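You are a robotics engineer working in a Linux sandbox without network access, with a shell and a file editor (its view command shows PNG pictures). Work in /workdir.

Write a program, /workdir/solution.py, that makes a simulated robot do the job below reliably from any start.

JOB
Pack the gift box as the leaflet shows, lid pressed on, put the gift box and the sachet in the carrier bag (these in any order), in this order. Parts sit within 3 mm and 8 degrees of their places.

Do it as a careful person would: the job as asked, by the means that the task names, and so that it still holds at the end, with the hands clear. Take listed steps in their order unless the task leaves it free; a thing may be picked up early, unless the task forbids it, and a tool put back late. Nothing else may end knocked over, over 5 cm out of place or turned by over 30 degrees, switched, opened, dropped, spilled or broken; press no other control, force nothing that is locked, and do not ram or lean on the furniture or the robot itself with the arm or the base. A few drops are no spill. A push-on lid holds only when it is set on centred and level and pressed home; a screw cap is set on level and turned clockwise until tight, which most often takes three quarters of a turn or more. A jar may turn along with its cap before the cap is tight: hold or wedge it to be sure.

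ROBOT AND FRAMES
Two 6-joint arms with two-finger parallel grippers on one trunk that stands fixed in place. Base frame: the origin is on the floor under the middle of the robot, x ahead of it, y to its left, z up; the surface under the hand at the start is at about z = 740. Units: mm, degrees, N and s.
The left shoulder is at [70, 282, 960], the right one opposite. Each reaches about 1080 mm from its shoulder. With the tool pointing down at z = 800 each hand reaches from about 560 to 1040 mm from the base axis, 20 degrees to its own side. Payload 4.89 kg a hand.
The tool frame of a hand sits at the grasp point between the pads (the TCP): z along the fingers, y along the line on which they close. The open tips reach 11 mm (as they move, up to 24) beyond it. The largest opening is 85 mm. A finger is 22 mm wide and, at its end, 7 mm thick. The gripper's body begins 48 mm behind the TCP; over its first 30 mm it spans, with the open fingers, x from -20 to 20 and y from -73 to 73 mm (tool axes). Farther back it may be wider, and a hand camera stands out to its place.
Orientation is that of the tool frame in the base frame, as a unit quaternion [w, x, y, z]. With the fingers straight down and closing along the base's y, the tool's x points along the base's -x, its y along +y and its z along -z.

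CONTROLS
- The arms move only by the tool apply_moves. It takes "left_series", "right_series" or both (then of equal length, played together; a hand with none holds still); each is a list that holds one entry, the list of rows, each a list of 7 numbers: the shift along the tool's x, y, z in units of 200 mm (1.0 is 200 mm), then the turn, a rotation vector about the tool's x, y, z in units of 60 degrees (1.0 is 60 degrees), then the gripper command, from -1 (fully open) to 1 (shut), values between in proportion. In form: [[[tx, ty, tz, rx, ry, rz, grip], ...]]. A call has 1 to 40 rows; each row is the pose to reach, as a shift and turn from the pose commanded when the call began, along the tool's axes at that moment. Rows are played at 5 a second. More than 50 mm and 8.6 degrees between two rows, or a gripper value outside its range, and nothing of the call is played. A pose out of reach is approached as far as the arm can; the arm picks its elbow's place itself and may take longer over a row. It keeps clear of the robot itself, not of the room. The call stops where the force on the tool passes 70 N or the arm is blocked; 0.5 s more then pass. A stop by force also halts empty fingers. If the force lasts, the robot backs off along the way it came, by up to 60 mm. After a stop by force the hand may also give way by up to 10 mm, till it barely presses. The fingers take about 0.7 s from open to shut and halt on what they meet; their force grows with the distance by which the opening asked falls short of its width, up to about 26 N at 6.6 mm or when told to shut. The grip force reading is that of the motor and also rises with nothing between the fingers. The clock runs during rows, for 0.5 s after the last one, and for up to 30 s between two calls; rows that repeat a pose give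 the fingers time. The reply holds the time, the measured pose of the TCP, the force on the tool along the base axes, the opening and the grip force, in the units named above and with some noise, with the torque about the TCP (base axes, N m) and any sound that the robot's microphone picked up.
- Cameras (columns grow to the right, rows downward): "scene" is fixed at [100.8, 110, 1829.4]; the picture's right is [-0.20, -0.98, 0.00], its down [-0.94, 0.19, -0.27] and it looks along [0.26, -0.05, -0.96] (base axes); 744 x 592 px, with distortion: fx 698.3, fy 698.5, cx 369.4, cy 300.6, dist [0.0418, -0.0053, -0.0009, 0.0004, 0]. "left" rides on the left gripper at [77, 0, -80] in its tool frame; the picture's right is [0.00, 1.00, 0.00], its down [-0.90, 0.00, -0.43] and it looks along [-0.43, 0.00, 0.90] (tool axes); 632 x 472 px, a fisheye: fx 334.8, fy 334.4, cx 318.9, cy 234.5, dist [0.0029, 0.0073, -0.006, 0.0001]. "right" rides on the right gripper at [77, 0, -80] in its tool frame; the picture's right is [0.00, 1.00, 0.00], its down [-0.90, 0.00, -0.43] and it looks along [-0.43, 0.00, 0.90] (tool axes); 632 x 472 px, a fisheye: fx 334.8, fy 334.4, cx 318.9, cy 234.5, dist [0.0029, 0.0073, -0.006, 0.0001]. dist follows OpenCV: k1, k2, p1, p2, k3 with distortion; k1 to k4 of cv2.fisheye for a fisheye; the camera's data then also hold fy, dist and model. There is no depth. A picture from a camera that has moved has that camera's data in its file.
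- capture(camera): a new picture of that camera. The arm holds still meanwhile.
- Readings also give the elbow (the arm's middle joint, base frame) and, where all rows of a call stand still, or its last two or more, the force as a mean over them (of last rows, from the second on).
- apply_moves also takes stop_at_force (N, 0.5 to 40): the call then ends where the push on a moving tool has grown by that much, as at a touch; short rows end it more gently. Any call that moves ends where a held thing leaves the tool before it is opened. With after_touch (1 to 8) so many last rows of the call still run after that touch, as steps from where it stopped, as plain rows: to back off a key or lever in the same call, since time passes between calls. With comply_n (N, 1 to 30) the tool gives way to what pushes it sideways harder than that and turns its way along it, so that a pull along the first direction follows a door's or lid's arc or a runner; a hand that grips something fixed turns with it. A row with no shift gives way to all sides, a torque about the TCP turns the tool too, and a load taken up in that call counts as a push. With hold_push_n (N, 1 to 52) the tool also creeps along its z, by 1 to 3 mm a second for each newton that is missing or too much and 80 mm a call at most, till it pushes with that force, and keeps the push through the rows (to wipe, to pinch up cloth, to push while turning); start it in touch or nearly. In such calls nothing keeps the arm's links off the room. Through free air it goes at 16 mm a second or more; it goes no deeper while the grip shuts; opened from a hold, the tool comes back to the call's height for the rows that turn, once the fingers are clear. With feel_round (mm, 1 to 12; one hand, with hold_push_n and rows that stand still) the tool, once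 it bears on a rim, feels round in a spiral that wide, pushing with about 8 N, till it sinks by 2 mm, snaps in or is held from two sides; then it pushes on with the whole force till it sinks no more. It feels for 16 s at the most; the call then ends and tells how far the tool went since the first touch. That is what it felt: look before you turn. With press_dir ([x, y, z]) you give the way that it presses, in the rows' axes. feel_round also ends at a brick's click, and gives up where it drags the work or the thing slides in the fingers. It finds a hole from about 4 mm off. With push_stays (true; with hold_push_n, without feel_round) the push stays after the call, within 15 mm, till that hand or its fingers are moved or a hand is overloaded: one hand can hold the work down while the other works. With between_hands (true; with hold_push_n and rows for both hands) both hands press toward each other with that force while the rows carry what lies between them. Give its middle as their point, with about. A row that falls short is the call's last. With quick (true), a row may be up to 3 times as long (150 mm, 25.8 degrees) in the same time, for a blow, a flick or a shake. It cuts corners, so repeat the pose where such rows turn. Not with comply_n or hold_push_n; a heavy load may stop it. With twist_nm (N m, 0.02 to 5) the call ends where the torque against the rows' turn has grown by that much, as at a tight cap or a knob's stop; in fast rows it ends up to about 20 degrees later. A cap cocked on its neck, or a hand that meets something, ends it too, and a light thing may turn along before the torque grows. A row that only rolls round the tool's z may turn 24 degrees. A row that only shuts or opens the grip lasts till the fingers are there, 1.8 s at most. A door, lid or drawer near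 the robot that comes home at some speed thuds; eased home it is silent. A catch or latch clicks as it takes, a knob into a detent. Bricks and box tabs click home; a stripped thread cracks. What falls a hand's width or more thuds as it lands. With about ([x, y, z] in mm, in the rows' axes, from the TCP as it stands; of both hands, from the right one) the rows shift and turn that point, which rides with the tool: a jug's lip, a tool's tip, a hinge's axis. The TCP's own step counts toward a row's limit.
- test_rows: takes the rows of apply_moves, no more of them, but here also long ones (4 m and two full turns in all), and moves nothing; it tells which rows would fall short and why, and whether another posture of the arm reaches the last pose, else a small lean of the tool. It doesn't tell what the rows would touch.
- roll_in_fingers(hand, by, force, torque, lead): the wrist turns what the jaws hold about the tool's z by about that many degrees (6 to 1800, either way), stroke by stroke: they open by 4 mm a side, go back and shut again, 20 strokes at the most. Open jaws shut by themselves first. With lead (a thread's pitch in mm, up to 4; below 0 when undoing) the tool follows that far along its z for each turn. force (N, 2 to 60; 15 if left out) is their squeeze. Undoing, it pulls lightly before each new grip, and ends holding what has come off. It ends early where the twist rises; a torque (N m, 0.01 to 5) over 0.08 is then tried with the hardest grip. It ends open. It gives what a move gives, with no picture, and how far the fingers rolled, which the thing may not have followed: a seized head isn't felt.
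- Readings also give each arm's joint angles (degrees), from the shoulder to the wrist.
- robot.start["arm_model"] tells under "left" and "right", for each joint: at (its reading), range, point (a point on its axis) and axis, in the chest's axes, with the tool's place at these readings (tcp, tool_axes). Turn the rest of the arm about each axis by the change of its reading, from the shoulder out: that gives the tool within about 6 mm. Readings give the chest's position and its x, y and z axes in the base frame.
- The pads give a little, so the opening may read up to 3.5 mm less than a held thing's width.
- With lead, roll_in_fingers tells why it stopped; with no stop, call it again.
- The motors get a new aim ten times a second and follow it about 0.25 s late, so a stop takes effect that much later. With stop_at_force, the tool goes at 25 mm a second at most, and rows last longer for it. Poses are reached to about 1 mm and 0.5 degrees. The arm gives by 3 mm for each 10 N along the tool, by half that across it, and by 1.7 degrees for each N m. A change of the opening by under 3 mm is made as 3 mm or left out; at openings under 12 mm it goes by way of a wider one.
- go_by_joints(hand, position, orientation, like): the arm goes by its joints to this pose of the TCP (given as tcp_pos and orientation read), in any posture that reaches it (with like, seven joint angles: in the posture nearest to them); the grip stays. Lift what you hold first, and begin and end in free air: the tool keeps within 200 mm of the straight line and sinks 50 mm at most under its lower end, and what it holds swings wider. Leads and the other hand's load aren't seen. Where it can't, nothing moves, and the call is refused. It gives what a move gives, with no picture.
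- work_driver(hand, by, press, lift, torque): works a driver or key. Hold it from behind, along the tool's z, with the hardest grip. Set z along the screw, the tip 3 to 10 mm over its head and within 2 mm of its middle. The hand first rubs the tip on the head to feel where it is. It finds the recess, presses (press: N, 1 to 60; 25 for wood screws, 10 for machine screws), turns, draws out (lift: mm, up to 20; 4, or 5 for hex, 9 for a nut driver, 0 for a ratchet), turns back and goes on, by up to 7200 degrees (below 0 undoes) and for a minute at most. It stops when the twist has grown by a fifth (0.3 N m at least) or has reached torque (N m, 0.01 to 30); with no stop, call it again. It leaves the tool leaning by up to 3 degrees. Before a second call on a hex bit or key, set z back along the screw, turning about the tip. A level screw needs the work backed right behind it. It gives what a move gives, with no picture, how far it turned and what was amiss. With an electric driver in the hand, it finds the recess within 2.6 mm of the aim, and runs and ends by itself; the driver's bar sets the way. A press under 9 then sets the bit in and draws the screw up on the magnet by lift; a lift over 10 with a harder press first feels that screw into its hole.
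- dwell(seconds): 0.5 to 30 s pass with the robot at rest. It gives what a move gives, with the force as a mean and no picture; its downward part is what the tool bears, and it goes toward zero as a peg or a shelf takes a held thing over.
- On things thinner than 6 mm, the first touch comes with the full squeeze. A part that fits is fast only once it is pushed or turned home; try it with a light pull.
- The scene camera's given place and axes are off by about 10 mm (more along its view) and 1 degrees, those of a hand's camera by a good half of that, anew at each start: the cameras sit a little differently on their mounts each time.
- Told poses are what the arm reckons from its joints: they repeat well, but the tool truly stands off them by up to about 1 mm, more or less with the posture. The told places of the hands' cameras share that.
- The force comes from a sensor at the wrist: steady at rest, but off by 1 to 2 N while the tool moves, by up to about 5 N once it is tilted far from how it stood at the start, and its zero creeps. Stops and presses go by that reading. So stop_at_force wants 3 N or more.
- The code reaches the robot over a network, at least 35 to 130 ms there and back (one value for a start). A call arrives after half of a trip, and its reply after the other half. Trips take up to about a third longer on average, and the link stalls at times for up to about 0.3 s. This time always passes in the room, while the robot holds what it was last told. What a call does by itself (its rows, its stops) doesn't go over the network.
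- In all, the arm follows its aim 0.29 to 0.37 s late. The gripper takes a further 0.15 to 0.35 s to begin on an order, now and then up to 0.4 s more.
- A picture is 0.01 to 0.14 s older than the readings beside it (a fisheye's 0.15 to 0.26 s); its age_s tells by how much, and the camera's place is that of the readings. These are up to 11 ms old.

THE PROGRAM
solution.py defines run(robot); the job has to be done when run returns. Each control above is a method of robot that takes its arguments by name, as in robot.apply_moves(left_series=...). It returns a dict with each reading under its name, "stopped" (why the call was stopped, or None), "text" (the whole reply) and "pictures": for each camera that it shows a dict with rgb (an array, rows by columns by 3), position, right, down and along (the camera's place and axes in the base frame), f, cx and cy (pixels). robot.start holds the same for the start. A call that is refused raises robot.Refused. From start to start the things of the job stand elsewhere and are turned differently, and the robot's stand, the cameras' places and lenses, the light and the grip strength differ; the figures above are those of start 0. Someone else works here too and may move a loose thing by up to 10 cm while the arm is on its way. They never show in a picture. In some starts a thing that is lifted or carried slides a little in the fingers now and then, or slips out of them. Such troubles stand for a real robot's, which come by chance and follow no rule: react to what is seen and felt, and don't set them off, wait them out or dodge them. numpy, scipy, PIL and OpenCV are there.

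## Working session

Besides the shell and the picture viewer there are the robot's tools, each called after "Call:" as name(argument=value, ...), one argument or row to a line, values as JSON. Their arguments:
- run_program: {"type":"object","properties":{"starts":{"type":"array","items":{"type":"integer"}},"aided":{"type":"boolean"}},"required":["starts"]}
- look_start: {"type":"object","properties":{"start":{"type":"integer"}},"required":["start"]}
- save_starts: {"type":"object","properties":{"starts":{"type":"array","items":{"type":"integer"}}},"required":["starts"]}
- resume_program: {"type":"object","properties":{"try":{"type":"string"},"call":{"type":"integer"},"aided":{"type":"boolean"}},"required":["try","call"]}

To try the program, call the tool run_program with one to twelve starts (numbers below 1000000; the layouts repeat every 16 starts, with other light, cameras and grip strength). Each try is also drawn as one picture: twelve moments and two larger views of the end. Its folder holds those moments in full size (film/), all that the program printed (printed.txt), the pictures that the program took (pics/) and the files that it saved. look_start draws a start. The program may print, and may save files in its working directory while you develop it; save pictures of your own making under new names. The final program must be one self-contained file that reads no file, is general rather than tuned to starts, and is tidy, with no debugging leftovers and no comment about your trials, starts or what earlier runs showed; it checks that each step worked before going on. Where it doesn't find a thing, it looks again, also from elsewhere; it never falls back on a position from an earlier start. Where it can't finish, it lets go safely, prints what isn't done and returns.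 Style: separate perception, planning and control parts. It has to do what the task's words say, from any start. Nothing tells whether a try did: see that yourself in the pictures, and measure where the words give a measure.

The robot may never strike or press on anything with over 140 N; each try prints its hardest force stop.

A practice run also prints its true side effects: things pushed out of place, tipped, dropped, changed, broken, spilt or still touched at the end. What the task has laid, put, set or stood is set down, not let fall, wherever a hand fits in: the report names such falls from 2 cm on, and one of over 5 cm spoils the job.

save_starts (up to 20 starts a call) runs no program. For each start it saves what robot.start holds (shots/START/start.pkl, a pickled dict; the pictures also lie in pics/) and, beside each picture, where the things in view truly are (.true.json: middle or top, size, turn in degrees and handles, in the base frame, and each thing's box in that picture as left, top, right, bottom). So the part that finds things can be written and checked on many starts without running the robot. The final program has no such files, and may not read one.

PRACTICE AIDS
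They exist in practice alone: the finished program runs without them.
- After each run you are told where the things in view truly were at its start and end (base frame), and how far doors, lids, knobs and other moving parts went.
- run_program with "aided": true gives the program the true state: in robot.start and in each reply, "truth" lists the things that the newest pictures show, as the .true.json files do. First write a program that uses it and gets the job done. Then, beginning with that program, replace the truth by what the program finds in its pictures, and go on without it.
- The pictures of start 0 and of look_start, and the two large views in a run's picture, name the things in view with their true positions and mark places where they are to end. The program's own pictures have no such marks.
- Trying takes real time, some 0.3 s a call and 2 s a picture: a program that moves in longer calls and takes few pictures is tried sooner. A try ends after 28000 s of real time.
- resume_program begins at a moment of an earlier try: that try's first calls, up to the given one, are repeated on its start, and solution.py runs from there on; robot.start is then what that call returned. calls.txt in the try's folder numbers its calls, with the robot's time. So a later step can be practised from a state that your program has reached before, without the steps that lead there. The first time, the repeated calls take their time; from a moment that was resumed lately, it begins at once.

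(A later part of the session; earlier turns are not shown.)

```bash
cd /workdir && cat dev/p3_search.py dev/p4_world.py
```

```text
# ---- Searching for a shape by its colours --------------------------------------------

TABLE_TOP = 740.0
MAT_GREY = 150.0


def ramp(values, zero, one):
    return np.clip((values - zero) / (one - zero), 0, 1)


def tints(rgb):
    """Redness, yellowness, rosiness (which warm or cool light leaves alone) and brightness."""
    r, g, b = np.moveaxis(np.log(rgb / MAT_GREY + 0.02), -1, 0)
    return r - g, g - b, r - g - 0.7 * (g - b), np.maximum(np.maximum(r, g), b)


def colour_shares(rgb, gain):
    """How well a camera's colours match each of COLOURS, from 0 to 1."""
    red, yellow, rose, light = tints(rgb * gain)
    glare = ramp(rgb[..., 1], 205, 230)
    plain = ramp(np.abs(yellow), 0.3, 0.18) * ramp(rose, 0.2, 0.13) * ramp(rose, -0.08, -0.03)
    reddish = ramp(yellow, -0.01, 0.05) * ramp(yellow, 0.75, 0.5)
    golden = np.maximum(ramp(yellow, 0.12, 0.3) * ramp(rose, 0.08, -0.02), ramp(yellow, 0.4, 0.65))
    shares = {
        "gold": np.maximum(golden * ramp(red, -0.1, -0.02) * ramp(light, -1.3, -0.9), glare / 2),
        "pink": ramp(rose, 0.12, 0.2) * ramp(yellow, 0.07, 0.0) * ramp(light, -0.6, -0.3),
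        "green": ramp(red, -0.06, -0.14) * ramp(yellow, 0.06, 0.16),
        "brown": ramp(rose, 0.14, 0.26) * reddish * ramp(light - 2 * rose, -0.25, -0.45) * ramp(light, -1.3, -0.9),
        "copper": ramp(rose, 0.08, 0.14) * reddish,
        "white": plain * np.maximum(ramp(rose, 0.015, 0.045) * ramp(light, -0.15, 0.15), glare),
        "dark": np.maximum(ramp(light, -0.25, -0.45) * ramp(rose, 0.04, 0.09) * ramp(yellow, 0.18, 0.08),
                           ramp(light, -0.7, -1.0) * ramp(yellow, 0.55, 0.35)),
        "mat": plain * ramp(rose, 0.05, 0.02) * ramp(light, -0.9, -0.6) * (1 - glare),
    }
    return np.stack([shares[name] for name in COLOURS], -1)


def balance_colours(camera, views, area):
    """Sets the camera's gain so that the mat, the least rosy of the plain surfaces, is grey."""
    grid = np.stack(np.meshgrid(*(np.arange(low, high, 6) for low, high in area), [TABLE_TOP]), -1).reshape(-1, 3)
    rgb = np.vstack([sample(view.raw, view.pixels(grid)[None])[0][view.shows(grid)] for view in views])
    camera.gain = MAT_GREY / np.median(rgb[rgb.min(axis=1) > 0.6 * rgb.max(axis=1)], axis=0)
    for _ in range(2):
        _, yellow, rose, light = tints(rgb * camera.gain)
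        plain = (np.abs(yellow) < 0.15) & (np.abs(rose) < 0.12) & (light > -0.55) & (rgb.max(axis=1) < 235)
        camera.gain = MAT_GREY / np.median(rgb[plain & (rose <= np.percentile(rose[plain], 40))], axis=0)


class Evidence:
    """The colours that some views agree on, level by level over an area of the table."""

    def __init__(self, views, area, step, blocks):
        self.step, self.levels = step, {}
        self.grid = np.stack(np.meshgrid(*(np.arange(low, high, step) for low, high in area), indexing="ij"), -1)
        self.pictures = []
        for view in views:
            height, width = view.raw.shape[:2]
            coarse = np.stack(np.meshgrid(np.arange(0, width, 4), np.arange(0, height, 4)), -1) + 2.0
            depth = np.where(view.framed(coarse), view.free_way(view.rays(coarse), blocks), 0)
            shares = colour_shares(view.raw, view.camera.gain).astype(np.float32)
            self.pictures.append((view, shares, depth))

    def level(self, number):
        """For each colour, a map from -1/2 (not there) over 0 (not seen) to 1/2 (there)."""
        if number not in self.levels:
            points = np.dstack([self.grid, np.full(self.grid.shape[:2], number * self.step)])
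            total, count = 0.0, 0.3
            for view, shares, depth in self.pictures:
                uv = view.pixels(points)
                u, v = np.moveaxis(np.clip(np.rint(uv), 0, np.array(shares.shape[1::-1]) - 1).astype(int), -1, 0)
                seen = view.framed(uv) & (np.linalg.norm(points - view.T[:3, 3], axis=-1) < depth[v // 4, u // 4] + 3)
                total, count = total + (shares[v, u] - 0.5) * seen[..., None], count + seen[..., None]
            self.levels[number] = np.moveaxis(total / count, -1, 0).astype(np.float32, order="C")
        return self.levels[number]

    def match(self, points, weights, colour):
        """The mean evidence of a colour at points that are given from each place of the grid."""
        score = np.zeros(self.grid.shape[:2], np.float32)
        rows, columns = score.shape
        for (i, j, k), weight in zip(np.rint(points / self.step).astype(int), weights / weights.sum()):
            if abs(i) < rows and abs(j) < columns:
                source = self.level(k)[colour, max(i, 0):rows + min(i, 0), max(j, 0):columns + min(j, 0)]
                score[max(-i, 0):rows + min(-i, 0), max(-j, 0):columns + min(-j, 0)] += np.float32(weight) * source
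        return score

    def score(self, shape, T):
        """A map of how well a shape fits: all its colours are there, and one of them ends around it."""
        points, colours = carry(T, shape.paints[:, :3]), shape.paints[:, 6].astype(int)
        weights = 0.15 + shape.paints[:, 3:6] @ T[2, :3]
        corners, halo = carry(T, shape.corners), []
        for a, b, side in sides_of(corners[ConvexHull(corners[:, :2]).vertices] * (1, 1, 0)):
            halo += list(np.linspace(a, b, 2 * int(np.linalg.norm(b - a) / 9) + 3)[1::2] + 7 * side)
        halo = np.array(halo[::len(halo) // 24 + 1]) + np.percentile(points[weights > 0, 2], 70) * Z
        groups = [(weights > 0) & (colours == colour) for colour in set(colours[weights > 0])]
        inside = [self.match(points[group], weights[group], colours[group][0]) for group in groups]
        around = [self.match(halo, np.ones(len(halo)), colours[group][0]) for group in groups]
        return 0.35 * (np.min(inside, axis=0) + np.mean(inside, axis=0)) - 0.3 * np.min(around, axis=0)


def propose(evidence, shape, floor, rests, yaws, blocks):
    """Likely poses, with their scores, of a shape that rests at some height: a few places, each with a few turns."""
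    yaw_step = min(15.0, np.degrees(3 * evidence.step / shape.size.max()))
    for up, period in rests:
        turns = np.arange(0, max(period, 1), yaw_step) if yaws is None else np.array(yaws)
        poses = [shape.resting(up, yaw, (0, 0, floor)) for yaw in turns]
        scores = np.array([evidence.score(shape, T) for T in poses])
        middles = np.dstack([evidence.grid, np.full(evidence.grid.shape[:2], poses[0][2, 3])])
        for part in blocks:
            scores *= part.distance(middles) > -7
        best = scores.max(axis=0)
        peaks = np.argwhere((best == ndimage.maximum_filter(best, 11)) & (best > 0.03))
        for peak in sorted(peaks, key=lambda peak: -best[tuple(peak)])[:6]:
            near = np.abs(evidence.grid - evidence.grid[tuple(peak)]).max(axis=-1) < 5.5 * evidence.step
            around, left = scores[:, near], np.ones(len(turns), bool)
            while left.any() and around[left].max() > 0.7 * around.max():
                k, place = np.unravel_index((around * left[:, None]).argmax(), around.shape)
                left &= np.abs(wrap(turns - turns[k], max(period, 1))) > 25
                yield around[k, place], shift(*evidence.grid[near][place]) @ poses[k]


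def colour_match(views, shape, T, blocks=()):
    """How well the pictures show the shape's colours where they should be, from 0 to 1; a half if they cannot tell."""
    points, normals = carry(T, shape.paints[:, :3]), shape.paints[:, 3:6] @ T[:3, :3].T
    colours = shape.paints[:, 6].astype(int)
    blocks = [*blocks, *(blind.moved(T) for blind in shape.blinds)]
    hits, counts = np.zeros((2, len(COLOURS)))
    for view in views:
        seen = view.shows(points, blocks) & ((unit(view.T[:3, 3] - points) * normals).sum(1) > 0.25)
        shares = colour_shares(sample(view.raw, view.pixels(points)[None])[0], view.camera.gain)
        np.add.at(hits, colours[seen], shares[seen, colours[seen]])
        np.add.at(counts, colours[seen], 1)
    shares = hits[counts > 2] / (counts[counts > 2] + 0.5)
    return float(np.exp(np.log(shares + 0.02).mean())) if len(shares) else 0.5


def merit(fit, views, shape, blocks=()):
    """How much speaks for a fit, by its edges and its colours."""
    return fit.support * colour_match(views, shape, fit.T, blocks)


def convincing(fit, views, shape, blocks, support):
    return fit.support > support and colour_match(views, shape, fit.T, blocks) > 0.35


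def search(views, shape, area, floors, blocks=(), rests=None, yaws=None):
    """The best fit of a shape that rests in the area at one of some heights, or None if it is not in the pictures."""
    def possible(fit):
        free = all(part.distance(fit.T[:3, 3]) > -12 for part in blocks)
        sunk = shape.lowest(fit.T) < TABLE_TOP - 2 - 5 * views[0].camera.margin
        return free and not sunk and fit.count > 25 * np.sqrt(len(views))

    def ranked(fits):
        return sorted(filter(possible, fits), key=lambda fit: -merit(fit, views, shape, blocks))

    step = float(np.clip(shape.size.max() / 45, 3, 6))
    slack = [2 * step + views[0].camera.margin] * 3 + [np.clip(500 / shape.size.max(), 1, 12)] * 2 + [15]
    reaches = np.geomspace(0.6 * step ** 2 + views[0].camera.margin / 2, 2.5, 4)
    fits, evidence = [], Evidence(views, area, step, blocks)
    proposals = [found for floor in floors
                 for found in propose(evidence, shape, floor, rests or shape.rests, yaws, blocks)]
    LOG("proposals", len(proposals))
    for _, T in sorted(proposals, key=lambda proposal: -proposal[0])[:60]:
        showing = [view for view in views if view.shows(carry(T, shape.corners), blocks).any()]
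        if showing:
            fits.append(fit_shape(showing, shape, T, slack, reaches, blocks))
    fits = ranked(fit_shape(views, shape, fit.T, slack, (4, 3, 2, 1.5, 1.5), blocks) for fit in ranked(fits)[:3])
    if fits and 0.15 < fits[0].support < 0.8:
        fits = ranked([*fits, fit_around(views, shape, fits[0].T, blocks)])
    return next((fit for fit in fits if convincing(fit, views, shape, blocks, shape.sure)), None)


def fit_held(view, shape, in_tool):
    """The pose of a held thing near its pose in the tool; it can only slide and pivot between the pads."""
    guess, axes = view.tool @ in_tool, view.tool[:3, :3]
    fit = fit_shape([view], shape, guess, [3, 0.5, 1.5, 1, 5, 1], axes=axes)
    if fit.support > 0.65:
        return fit
    down, step = unit(-axes[2] * (1, 0, 1)), float(np.clip(500 / shape.size.max(), 3, 14))
    slides = [fall * down + aside * np.cross(Y, down) for fall in range(-6, 28, 6) for aside in (-7, 0, 7)]
    starts = [view.tool @ pose(slide + 15 * Z) @ turn(Y, step * k) @ shift(z=-15) @ in_tool
              for slide in slides for k in range(-3, 4)]
    fits = [fit_shape([view], shape, T, [4, 0.5, 4, 1, step, 1], (10, 6, 4, 2.5, 1.5), axes=axes) for T in starts]
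    return max([fit] + [other for other in fits if other.beats(fit)], key=lambda fit: merit(fit, [view], shape))


def print_upward(views, T):
    """The pose of the tag, turned so that the half which bears the print is its upper one."""
    face = np.stack(np.meshgrid(np.arange(-14, 14.1, 1.0), 0.0, np.arange(-17, 17.1, 1.0), indexing="ij"), -1)[:, 0]
    points, lead = carry(T, face), 0.0
    for view in views:
        if abs(unit(view.T[:3, 3] - T[:3, 3]) @ T[:3, 1]) > 0.4 and view.shows(points).all():
            blue = np.log(sample(view.raw, view.pixels(points))[..., 2] + 5)
            ink = np.abs(blue - cv2.GaussianBlur(blue, (0, 0), 2.5))
            lead += (ink * np.sign(face[..., 2])).mean()
    LOG("print lead %.3f" % lead, "upright %.2f" % T[2, 2])
    return T @ turn(Y, 180) if lead < 0 and abs(T[2, 2]) < 0.9 else T


def rim_downward(views, T):
    """The pose of the lid, turned so that the side which shows a rim is its lower one."""
    def rim_seen(guess):
        found = [find_edges(view, SHAPES["lid's rim"], guess, 2.5) for view in views]
        return sum(agreeing(edges, edges.offset, 0.5) - 0.35 * len(edges.index) for edges in found)

    LOG("rim %.0f %.0f" % (rim_seen(T), rim_seen(T @ turn(X, 180))), "upright %.2f" % T[2, 2])
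    return max((T, T @ turn(X, 180)), key=rim_seen)


def inside_of_bag(view, T):
    """The colours that a view from above shows in the bag, and where the hand leaves them in sight."""
    level = carry(T, np.stack(np.meshgrid(np.arange(-108, 109, 4.0), np.arange(-52, 53, 4.0), -25.0), -1)[:, :, 0])
    colours = np.log(cv2.GaussianBlur(sample(view.raw, view.pixels(level)), (0, 0), 1.0) + 10)
    return colours, ndimage.minimum_filter(view.shows(level), 5)


def differs(inside, before):
    """Whether the inside of the bag has changed by more than the exposure or a slight shift explains."""
    seen = inside[1] & before[1]
    colours = inside[0] - np.median((inside[0] - before[0])[seen], axis=0)
    low, high = (extreme(before[0], (3, 3, 1)) for extreme in (ndimage.minimum_filter, ndimage.maximum_filter))
    change = np.maximum(low - colours, colours - high).max(axis=-1)[seen]
    LOG("bag change %.3f" % (change > 0.45).mean(), "seen %.2f" % seen.mean())
    return (change > 0.45).mean() > 0.01


# ---- What is known of the table ------------------------------------------------------

MAT_TOP = TABLE_TOP + 6
SHUT_BOX = shift(z=16.5)
HOLDER = Block(shift(-55, -10, 11), np.array([17.0, 9.0, 8.0]))


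class World:
    """The things and where they were last seen; the packed parts count as part of the box."""

    def __init__(self):
        self.shapes, self.poses = dict(SHAPES), {}
        self.packed, self.last_seen = [], {}
        self.side_wall = None

    def set_packed(self, names):
        self.packed = names
        self.shapes["box"] = SHAPES["shut box"] if "lid" in names else box_shape(names)

    def unpack_lid(self, height):
        """Takes the lid to be a loose thing again, which lies some mm too high on the box."""
        self.poses["box"] = self.poses["box"] @ inverse(SHUT_BOX)
        self.poses["lid"] = self.poses["box"] @ shift(z=height) @ PLACES["lid"]
        self.set_packed(self.packed[:-1])

    def where(self, name):
        if name not in self.poses:
            raise Trouble(f"the {name} is not to be seen")
        return self.poses[name]

    def forget(self, name):
        if name in self.poses:
            self.last_seen[name] = self.poses.pop(name)

    def likely_place(self, name):
        if name in self.last_seen:
            return self.last_seen[name][:3, 3]
        return carry(self.poses["mat"], HOLDER.T[:3, 3]) if name == "tag" else None

    def solids(self, name):
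        return [solid.moved(self.poses[name]) for solid in self.shapes[name].solids] if name in self.poses else []

    def blocks(self, but=()):
        """Everything that stands on the table or on the mat."""
        holder = [HOLDER.moved(self.poses["mat"])] if "mat" in self.poses else []
        return holder + [solid for name in self.poses if name not in (*but, "mat") for solid in self.solids(name)]

    def over_bag(self, point):
        bag = self.poses.get("bag")
        return bag is not None and (np.abs(carry(inverse(bag), point)) < SHAPES["bag"].size / 2 + 30)[:2].all()

    def beside_mat(self, x, y, z=0.0):
        return np.array([*(self.poses["mat"][:2, 3] + (x, y)), z])

    def fixtures(self):
        """The table, the mat, the walls and the shelf, placed from what was seen."""
        fixed = [block((-100, -1500, 0), (1500, 1500, TABLE_TOP))]
        if "mat" not in self.poses:
            return fixed
        x, y, _ = self.beside_mat(0, 0)
        back = self.poses["leaflet"][0, 3] if "leaflet" in self.poses else x + 215
        side = y - 670 if self.side_wall is None else self.side_wall
        if "leaflet" not in self.poses:
            fixed.append(Block(self.leaflet_at(215, -140), SHAPES["leaflet"].size / 2 + (100, 0, 0)))
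        if "bag" not in self.poses:
            fixed.append(block((x - 70, y - 600, 0), (x + 110, y - 285, 975)))
        return fixed + self.solids("mat") + [
            block((back + 117, -1500, 0), (1500, 1500, 2500)),
            block((back - 92, -1500, 1275), (1500, 1500, 2500)), block((x - 200, -1500, 0), (1500, side, 2500)),
            block((x - 200, y + 450, 0), (1500, 1500, 830))]

    def areas(self, near=None):
        """Where to search, in turn: round a place, on the mat, and on all of the table."""
        x, y, _ = self.beside_mat(0, 0)
        table = np.array([(x - 185, x + 320), (y - 640, y + 430)])
        wishes = [[(x - 140, x + 140), (y - 270, y + 270)], table]
        if near is not None:
            wishes[:0] = [[(c - reach, c + reach) for c in near[:2]] for reach in (60, 220)]
        return [np.clip(wish, table[:, :1], table[:, 1:]) for wish in wishes]

    def on_mat(self, points):
        """How far points are inside the mat's edge."""
        return (SHAPES["mat"].size / 2 - np.abs(carry(inverse(self.poses["mat"]), points)))[..., :2].min(axis=-1)

    def level_rests(self, name, T):
        """The poses near T in which the thing rests flat on the mat or on the table."""
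        shape = self.shapes[name]
        up = max(((T @ S)[:3, :3] @ up for S in shape.symmetries for up, _ in shape.rests), key=lambda up: up[2])
        level = pose(T[:3, 3], raising(up)[:3, :3] @ T[:3, :3])
        inside = self.on_mat(T[:3, 3])
        floors = [floor for floor, near in ((MAT_TOP, inside > -8), (TABLE_TOP, inside < 8)) if near]
        lifts = [floor - shape.lowest(level) for floor in floors]
        return [shift(z=lift) @ level for lift in lifts if angle(up, Z) < 20 and abs(lift) < 8]

    def refit(self, name, views, support=0.4):
        """Makes a thing's pose exact from new views; False if it is not seen where it was."""
        shape, guess, slack = self.shapes[name], self.poses[name], 4.0
        blocks = self.blocks(but=[name])
        tilt = float(np.clip(300 / shape.size.max(), 3, 8))
        best = best_of(fit_shape(views, shape, guess, [slack, slack, 2, tilt, tilt, 5], (8, 4, 3, 2, 1.5), blocks,
                                 start=nudged(guess, np.array([0, 0, 0, *lean, 0])))
                       for lean in [(0, 0), (tilt, 0), (-tilt, 0), (0, tilt), (0, -tilt)])
        flats = [fit_shape(views, shape, level, [slack, slack, 0.3, 0.05, 0.05, 5], (5, 3, 2, 1.5), blocks)
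                 for level in self.level_rests(name, best.T) or self.level_rests(name, guess)]
        LOG(name, "refit", len(views), [round(f.support, 2) for f in [best] + flats], end=" ")
        inside = self.on_mat(carry(best.T, shape.corners))
        leeway = 0.06 if inside.min() < 3 and inside.max() > -3 else 0.2
        best = best_of([fit for fit in flats if fit.support > best.support - leeway] or [best])
        LOG(best.count, "col %.2f" % colour_match(views, shape, best.T, blocks), "moved", pose_error(best.T, guess)[:3], "err", ERR(name, best.T), "tilt %.1f" % angle(best.T[:3, 2], Z))
        if not (best.support > 0.72 and best.count > 60 or convincing(best, views, shape, blocks, support)):
            return False
        self.poses[name] = best.T
        return True

    def in_view(self, name, views):
        corners = carry(self.poses[name], self.shapes[name].corners)
        return any(view.shows(corners, self.blocks(but=[name])).mean() > 0.4 for view in views)

    def gone(self, name, view):
        """True if a view looks at a thing's place and shows it elsewhere or not at all."""
        shape, T, blocks = self.shapes[name], self.poses[name], self.blocks(but=[name])
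        here = fit_shape([view], shape, T, [0.5] * 6, (2.5, 1.5), blocks)
        LOG(name, "newest %.2f" % here.support, here.count)
        if here.count < 25 or here.support > 0.7:
            return False
        near = fit_around([view], shape, T, blocks)
        LOG(name, "around %.2f" % near.support, near.count, apart(near.T, T))
        if here.support > 0.45 or near.support > 0.7:
            return near.beats(here) and apart(near.T, T)[0] > 4
        return here.support < 0.25 or near.beats(here) or colour_match([view], shape, T, blocks) < 0.5

    def floors(self, name):
        """The heights at which a thing may rest: the table's and, for a lost part, those of the tops of the box."""
        solids = self.solids("box") if name in self.last_seen and name in PLACES else []
        return [TABLE_TOP + 3, *{round(solid.T[2, 3] + solid.half[2]) for solid in solids[:3]}]

    def find(self, name, views, areas, floors=None, rests=None):
        """Searches the areas in turn for a thing; True if it was found."""
        self.poses.pop(name, None)
        for area in areas:
            fit = search(views, self.shapes[name], area, floors or self.floors(name), self.blocks(), rests)
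            if fit:
                self.poses[name] = fit.T
                self.refit(name, views)
                self.tell_way_up(name, views)
                return True
        return False

    def tell_way_up(self, name, views):
        """The tag and the lid have the same outline either way up."""
        tell = {"tag": print_upward, "lid": rim_downward}.get(name)
        if tell and name in self.poses:
            self.poses[name] = tell(views, self.poses[name])

    def find_again(self, name, views):
        """Seeks a lost thing under what now covers its old place, lying on top of other things, or leaning on them."""
        if name in self.last_seen:
            self.poses[name], shape = self.last_seen[name], self.shapes[name]
            if not self.refit(name, views, 0.4 if self.level_rests(name, self.poses[name]) else max(shape.sure, 0.6)):
                self.find(name, views, self.areas(self.likely_place(name))[:2], range(int(MAT_TOP), 800, 12),
                          shape.rests + shape.leanings())

    def fit_in_box(self, name, views, box):
        """Fits the box, which may have been nudged, and a part near its place in it; also gives what hides the part."""
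        shape, place, blocks = self.shapes[name], box @ PLACES[name], []
        if name != "lid":
            covered = [solid.moved(place) for solid in shape.solids] + self.blocks(but=["box"])
            box = fit_shape(views, self.shapes["box"], box, [2, 2, 0.3, 0.1, 0.1, 1], blocks=covered).T
            blocks = [blind.moved(box) for blind in self.shapes["box"].blinds or [block((-95, -29, -9), (95, 29, 7))]]
        return box, fit_shape(views, shape, box @ PLACES[name], [2, 2, 3, 3, 3, 3], (5, 4, 2.5, 1.5), blocks), blocks

    def seated(self, name, views, felt=False):
        """Takes a part to be packed if it is seen in its place; it has to be seen clearly unless it was felt there."""
        shape = self.shapes[name]
        boxes = [self.poses["box"] @ flip for flip in self.shapes["box"].symmetries]
        box, fit, blocks = max((self.fit_in_box(name, views, box) for box in boxes), key=lambda found: found[1].support)
        off = carry(fit.T, shape.corners) - carry(box @ PLACES[name], shape.corners)
        aside, rise = off.mean(axis=0)[:2], off[:, 2].max()
        LOG(name, "SEAT", pose_error(inverse(box) @ fit.T, PLACES[name]), "rise %.1f s %.2f" % (rise, fit.support), fit.count, "col %.2f" % colour_match(views, shape, fit.T, blocks))
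        if np.linalg.norm(aside) > 4.5 or rise > (9 if name == "lid" else 4):
            return False
        colour, bar = colour_match(views, shape, fit.T, blocks), 0.14 if name in ("tag", "lid") else 0.28
        if not (fit.support > 0.8 or (fit.support * colour > bar if felt else min(fit.support, colour) > 0.6)):
            return False
        self.poses["box"] = shift(*aside) @ box @ SHUT_BOX if name == "lid" else box
        self.set_packed(self.packed + [name])
        return True

    def fit_fixture(self, name, views, starts):
        """Fits the mat or the leaflet, which stand square on the table, from the best of some starts."""
        shape, slack, blocks = SHAPES[name], [30, 30, 0.5, 0.1, 0.1, 3], self.blocks(but=[name])
        fits = [fit_shape(views, shape, T, slack, (25, 14, 7, 3), blocks) for T in starts]
        fit = max(fits, key=lambda fit: merit(fit, views, shape, blocks))
        fit = fit_shape(views, shape, fit.T, slack, (5, 3, 2, 1.5), blocks)
        LOG(name, "fixture %.2f" % fit.support, fit.T[:3, 3], heading(fit.T[:3, 0]), ERR(name, fit.T))
        if fit.support > 0.35:
            self.poses[name] = fit.T

    def lay_mat(self, T):
        self.poses["mat"] = SHAPES["mat"].resting(Z, heading(T[:3, 0]), (*T[:2, 3], TABLE_TOP))

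    def find_mat(self, views):
        fit = search(views, SHAPES["mat"], [(200, 750), (-350, 450)], [TABLE_TOP], yaws=range(-99, -80, 2))
        if not fit:
            raise Trouble("the mat is not in view")
        self.lay_mat(fit.T)

    def refit_mat(self, views):
        """Makes the mat's pose exact; its colour alone may have misled, so the places round it are tried too."""
        starts = [shift(x, y) @ self.poses["mat"] for x in range(-140, 141, 35) for y in range(-70, 71, 35)]
        self.fit_fixture("mat", views, starts)
        self.lay_mat(self.poses["mat"])

    def leaflet_at(self, x, y):
        return SHAPES["leaflet"].resting(SHAPES["leaflet"].rests[0][0], -90, self.beside_mat(x, y, TABLE_TOP))
```

```bash
cd /workdir && cat dev/p6_control.py
```

```text
# ======================================================================================
# Control
# ======================================================================================

def as_rows(base, poses, grip):
    """Rows for apply_moves or test_rows; the turns run on smoothly past half a turn."""
    rows, last = [], np.zeros(3)
    for T in poses:
        relative = inverse(base) @ T
        turning = rotation_vector(relative)
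        last = min((turning, turning - 360 * unit(turning)), key=lambda v: np.linalg.norm(v - last))
        rows.append([*map(float, relative[:3, 3] / 200), *map(float, last / 60), grip])
    return rows


def grip_for(opening):
    return float(np.clip(1 - 2 * opening / WIDEST, -1, 1))


def readings_of(reply):
    return {key: value for key, value in reply.items() if key != "pictures"}


class Hand:
    """One arm with its gripper and its camera; both hands share the newest readings."""

    def __init__(self, robot, side, readings):
        self.robot, self.side, self.readings = robot, side, readings
        self.camera = Camera()
        self.asked = self.opening
        self.laden = False

    @property
    def T(self):
        w, x, y, z = self.readings[self.side + "_orientation"]
        return pose(self.readings[self.side + "_tcp_pos"], Rotation.from_quat([x, y, z, w]).as_matrix())

    @property
    def opening(self):
        return float(self.readings[self.side + "_opening"])

    @property
    def squeeze(self):
        """The grip force on something between the fingers."""
        return float(self.readings[self.side + "_gripper_force"]) * (self.opening > 0.8)

    def gripping(self):
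        return self.squeeze > 2.5

    def _send(self, rows, **options):
        """Plays rows; returns why they were stopped, if they were."""
        try:
            reply = self.robot.apply_moves(**{self.side + "_series": [rows]}, **options)
        except self.robot.Refused as refusal:
            raise Trouble(f"a move was refused: {refusal}") from refusal
        self.readings.update(readings_of(reply))
        self.readings["snapped"] |= "snap" in reply["text"]
        return reply["stopped"] or ""

    def _stand(self, rows, **options):
        self._send([[0.0] * 6 + [grip_for(self.asked)]] * rows, **options)

    def _play(self, poses, **options):
        """Goes through some poses; True if a force stopped the hand."""
        for _ in range(len(poses) + 5):
            base, count = self.T, 1
            while count < min(40, len(poses)) and apart(base, poses[count])[1] < 150:
                count += 1
            stopped = self._send(as_rows(base, poses[:count], grip_for(self.asked)), **options)
            if "left the tool" in stopped:
                if self.laden and not self.tighten(3.0):
                    raise Trouble("what the hand held has slipped out")
                count = int(np.argmin([sum(apart(self.T, T)) for T in poses[:count]]))
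            elif stopped:
                return True
            elif apart(self.T, poses[count - 1])[0] > 12:
                break
            poses = poses[count:]
            if not poses:
                return False
        raise Trouble("the arm fell short of its aim")

    def in_reach(self, path):
        rows = as_rows(self.T, path, grip_for(self.asked))
        try:
            reply = self.robot.test_rows(**{self.side + "_series": [rows[::-(len(rows) // 40 + 1)][::-1]]})
        except self.robot.Refused:
            return False
        return "every row is in reach" in reply["text"]

    def follow(self, path):
        """Moves through free air."""
        if self._play(path + path[-1:]):
            raise Trouble("the arm met something on its way")

    def glide(self, T, step=20.0):
        self.follow(path_through(self.side, [self.T, T], step))

    def feel(self, T, force, step=2.0, via=()):
        """Goes slowly to T, or till something pushes back with that force; returns the way left."""
        stops = [self.T, *via, T]
        line = [row for start, end in zip(stops, stops[1:]) for row in evenly(start, end, step)]
        self._play(line + [T], stop_at_force=force)
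        return apart(self.T, T)[0]

    def burden(self):
        """The weight that the hand bears at rest."""
        self._stand(4)
        return -float(self.readings[self.side + "_ft_force"][2])

    def feel_round(self):
        """Slides what bears on a rim round in a small spiral till it sinks in."""
        self._stand(4, hold_push_n=6, feel_round=4)

    def press(self, force):
        """Pushes along the fingers for a moment."""
        self._stand(10, hold_push_n=force)

    def slide(self, way, force):
        """Goes sideways and keeps up a push along the fingers."""
        self._play(eased(self.T, shift(*way) @ self.T, 4), hold_push_n=force)

    def fingers(self, opening):
        """Sets the opening, and waits till the fingers are there or have closed on something."""
        closing, rows = opening < self.opening, 2 * (opening != self.asked)
        self.asked, self.laden = opening, False
        for _ in range(3):
            if rows:
                self._stand(rows)
            if abs(self.opening - opening) < 3 or closing and self.gripping():
                return
            rows = 3

    def tighten(self, force):
        """Closes a little further if the grip is weaker than that; True if something is held."""
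        for _ in range(2):
            if self.squeeze < force and self.asked > 0:
                self.fingers(max(self.asked - 3, 0))
        self.laden = self.gripping()
        return self.laden

    def look(self):
        picture = self.robot.capture(camera=self.side)["pictures"][self.side]
        return View(picture, self.camera, self.T[:3, 3], self.opening)


@dataclass
class Load:
    """What the working hand holds, with its pose in the tool frame."""
    name: str
    grasp: Grasp
    T: np.ndarray


# Heights of the TCP over the bag: where caught handles would hang slack, where they would lift the bag, and above them.
HANDLES_SLACK, HANDLES_TAUT, CLEAR_OF_BAG = 870.0, 930.0, 1010.0


class Skills:
    """Looking, taking and putting down with one hand at a time, while the other is parked."""

    def __init__(self, robot, world):
        self.readings = readings_of(robot.start) | {"snapped": False}
        self.hands = {side: Hand(robot, side, self.readings) for side in SIDES}
        self.hand = self.hands["left"]
        self.world, self.planner = world, Planner(world)
        self.load = None

    # ---- Moving

    def leave_start(self):
        """Brings both hands down, clear of the shelf, and out to their sides."""
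        for side, hand in self.hands.items():
            x, y, _ = hand.T[:3, 3]
            hand.follow(path_through(side, [hand.T, tool_down((min(x, 360), y, 1060)), self.planner.parking(side)], 45))

    def load_blocks(self, tool=np.eye(4)):
        load = self.load
        return [solid.moved(tool @ load.T) for solid in self.world.shapes[load.name].solids] if load else []

    def travel(self, T):
        hand = self.hand
        routes = self.planner.routes(hand.side, hand.T, T, hand.opening, self.load_blocks())
        for stops in itertools.islice(routes, 8):
            path = path_through(hand.side, stops, 32 if self.load else 45)
            if hand.in_reach(path):
                hand.follow(path)
                self.check_load()
                return
        LOG("no way from", hand.T[:3, 3], lean_and_yaw(hand.T), "to", T[:3, 3], lean_and_yaw(T))
        raise NoWay(f"there is no free way for the {hand.side} hand")

    def travel_to_any(self, poses, room):
        """Goes to the first of some poses that has so much room and a free way; returns it."""
        hand = self.hand
        blocks, skin = self.planner.obstacles(hand.side), skin_of(self.load_blocks())
        for T in poses:
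            if clearance(hand.side, T, hand.opening, blocks, skin) > room:
                with contextlib.suppress(NoWay):
                    self.travel(T)
                    return T
        raise NoWay(f"there is no free way for the {hand.side} hand")

    def reaches(self, T):
        """Whether the robot itself finds that the working hand can come down to a pose."""
        above = shift(z=90) @ T
        return self.hand.in_reach(path_through(self.hand.side, [self.hand.T, above, T], 60))

    def park(self):
        self.travel(self.planner.parking(self.hand.side))

    def use(self, side):
        if side != self.hand.side:
            self.park()
            self.hand = self.hands[side]

    def leave_bag(self):
        """Rises between the handles; empty fingers shut, so as not to catch them."""
        hand = self.hand
        if not self.load:
            hand.fingers(0)
            if hand.T[2, 3] < HANDLES_TAUT:
                self.shed_handles()
        hand.glide(at_height(hand.T, CLEAR_OF_BAG), 15)

    def shed_handles(self):
        """Rises a little; while the bag is felt to hang on the hand, sets it down and sways to one side."""
        hand = self.hand
        slack, free = at_height(hand.T, HANDLES_SLACK), hand.burden()
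        for sway in (-35, 35, -35, 35):
            hand.glide(at_height(hand.T, HANDLES_TAUT), 15)
            if hand.burden() < free + 1.2:
                return
            LOG("HOOKED")
            hand.glide(at_height(hand.T, HANDLES_SLACK), 10)
            hand.glide(slack @ shift(y=sway), 8)

    def back_off(self):
        """After trouble: notes whether the load is still there, and draws the hand out of contact."""
        hand, world = self.hand, self.world
        if self.load and not self.holding():
            world.last_seen[self.load.name] = hand.T @ self.load.T
            self.load = None
        if not self.load and hand.gripping():
            hand.fingers(hand.opening + 10)
        if hand.T[2, 3] < SAFE_HEIGHT:
            hand.feel(shift(z=32) @ hand.T if self.load else hand.T @ shift(z=-32), 8, 5)
        if hand.T[2, 3] < CLEAR_OF_BAG and world.over_bag(hand.T[:3, 3]):
            self.leave_bag()

    # ---- Looking

    def look_from(self, sights):
        """Views of targets, given with yaw, pitch and distance, as far as the hand has room."""
        views = []
        for sight in sights:
            T = self.planner.viewpoint(self.hand.side, *sight, self.load_blocks())
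            if T is not None:
                with contextlib.suppress(NoWay):
                    self.travel(T)
                    views.append(self.look())
        return views

    def look(self):
        view = self.hand.look()
        view.load = self.load_blocks(view.tool)
        return view

    def look_aside(self, target, tool):
        """One view of a target from across the direction of a tool pose."""
        yaw, now = lean_and_yaw(tool)[1], lean_and_yaw(self.hand.T)[1]
        for swing, pitch in itertools.product((90, 55), (-15, 15)):
            for side_yaw in sorted((wrap(yaw + swing), wrap(yaw - swing)), key=lambda a: abs(a - now)):
                views = self.look_from([(target, side_yaw, pitch, 200)])
                if views:
                    return views
        return []

    def measure(self, name, views):
        """Makes a thing's pose exact from some views, if the last of them still shows it there."""
        if not self.world.refit(name, views) or self.world.gone(name, views[-1]):
            self.lose(name)

    def lose(self, name):
        self.world.forget(name)
        raise Trouble(f"the {name} is not where it was")

    def measure_load(self, view):
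        """Sees how the load sits between the fingers; False if it is not made out."""
        load = self.load
        if load.grasp.blind:
            return False
        view.load = []
        fit = fit_held(view, self.world.shapes[load.name], load.T)
        LOG(load.name, "in hand", pose_error(inverse(view.tool) @ fit.T, load.T), "s %.2f" % fit.support, fit.count)
        if fit.support > 0.4:
            load.T = inverse(view.tool) @ fit.T
        view.load = self.load_blocks(view.tool)
        return fit.support > 0.4

    # ---- Taking and putting down

    def holding(self):
        grasp = self.load.grasp
        return self.hand.gripping() and grasp.width - grasp.give < self.hand.opening < grasp.width + 4

    def check_load(self):
        if self.load and not (self.hand.tighten(3.0) and self.holding()):
            raise Trouble(f"the {self.load.name} is not in the hand")

    def pick(self, name, transfer):
        world, grasp = self.world, transfer.grasp
        world.poses[name] = transfer.start
        self.use(transfer.side)
        hand = self.hand
        views = self.look_aside(transfer.start[:3, 3], transfer.start @ grasp.T)
        if views:
            self.measure(name, views)
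        hand.fingers(grasp.opening)
        for move, distance in ((self.travel, HOVER), (hand.glide, 30)):
            move(world.poses[name] @ grasp.T @ shift(z=-distance))
            views.append(self.look())
            self.measure(name, views)
            blocks = self.planner.obstacles(hand.side, [name])
            if self.planner.grip_room(hand.side, world.poses[name] @ grasp.T, grasp, blocks) < 0:
                raise Trouble(f"there is no room to take the {name} this way")
        if hand.feel(world.poses[name] @ grasp.T, 6, 4) > 3.5:
            raise Trouble(f"the fingers met something on their way round the {name}")
        hand.fingers(grasp.squeeze)
        hand.tighten(grasp.force)
        wanted = inverse(grasp.T)
        error = pose_error(inverse(hand.T) @ world.poses[name], wanted) * (1, 0, 1, 0, 1, 0)
        self.load = Load(name, grasp, nudged(wanted, error))
        world.forget(name)
        if not self.holding():
            self.load = None
            hand.fingers(grasp.opening)
            raise Trouble(f"the fingers did not get hold of the {name}")
        hand.glide(shift(z=25) @ hand.T, 10)
        LOG(name, "lifted, error", error)
        self.check_load()

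    def let_go(self, retreat=55.0):
        """Opens the fingers and draws back along them."""
        hand, load = self.hand, self.load
        self.load = None
        self.world.last_seen[load.name] = hand.T @ load.T
        hand.fingers(load.grasp.release)
        hand.glide(hand.T @ shift(z=-retreat), 12)

    def press_down(self, point, forces):
        """Presses on a point with the shut finger tips, harder till it snaps; returns how high it stayed."""
        hand = self.hand
        homes = [tool_down(point + tip_reach(0) * Z, yaw) for yaw in (lean_and_yaw(hand.T)[1], 0, 90, -90)]
        home = shift(z=-30) @ self.travel_to_any([shift(z=30) @ T for T in homes], 5)
        hand.fingers(0)
        hand.glide(shift(z=16) @ home)
        hand.feel(shift(z=-3) @ home, 4)
        for force in forces:
            if force == forces[0] or not self.readings["snapped"]:
                hand.press(force)
        height = hand.T[2, 3] - home[2, 3]
        hand.glide(shift(z=50) @ home)
        return height

    def drag(self, name):
        """Slides a thing clear under the shut finger tips; where it then lies has to be seen anew."""
        side, tool, way = self.planner.drag(name)
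        self.use(side)
        hand, world = self.hand, self.world
        hand.fingers(0)
        self.travel(shift(z=30) @ tool)
        hand.feel(shift(z=-42) @ tool, 3, 4)
        hand.slide(way, 3)
        hand.glide(shift(*way[:2], 30) @ tool, 10)
        world.poses[name] = shift(*way) @ world.poses[name]
        world.forget(name)

    def set_down(self, place):
        """Stands the load on a free place of the mat."""
        hand, name = self.hand, self.load.name
        self.travel(shift(z=SLIDE + 8) @ place @ inverse(self.load.T))
        doubt = 0 if self.measure_load(self.look()) else SLIDE
        hand.glide(shift(z=10 + doubt) @ place @ inverse(self.load.T))
        if hand.feel(shift(z=-15) @ place @ inverse(self.load.T), 3.5) > 25 + doubt:
            raise Trouble(f"something is in the way of the {name}")
        self.let_go()
        self.world.poses[name] = place
```

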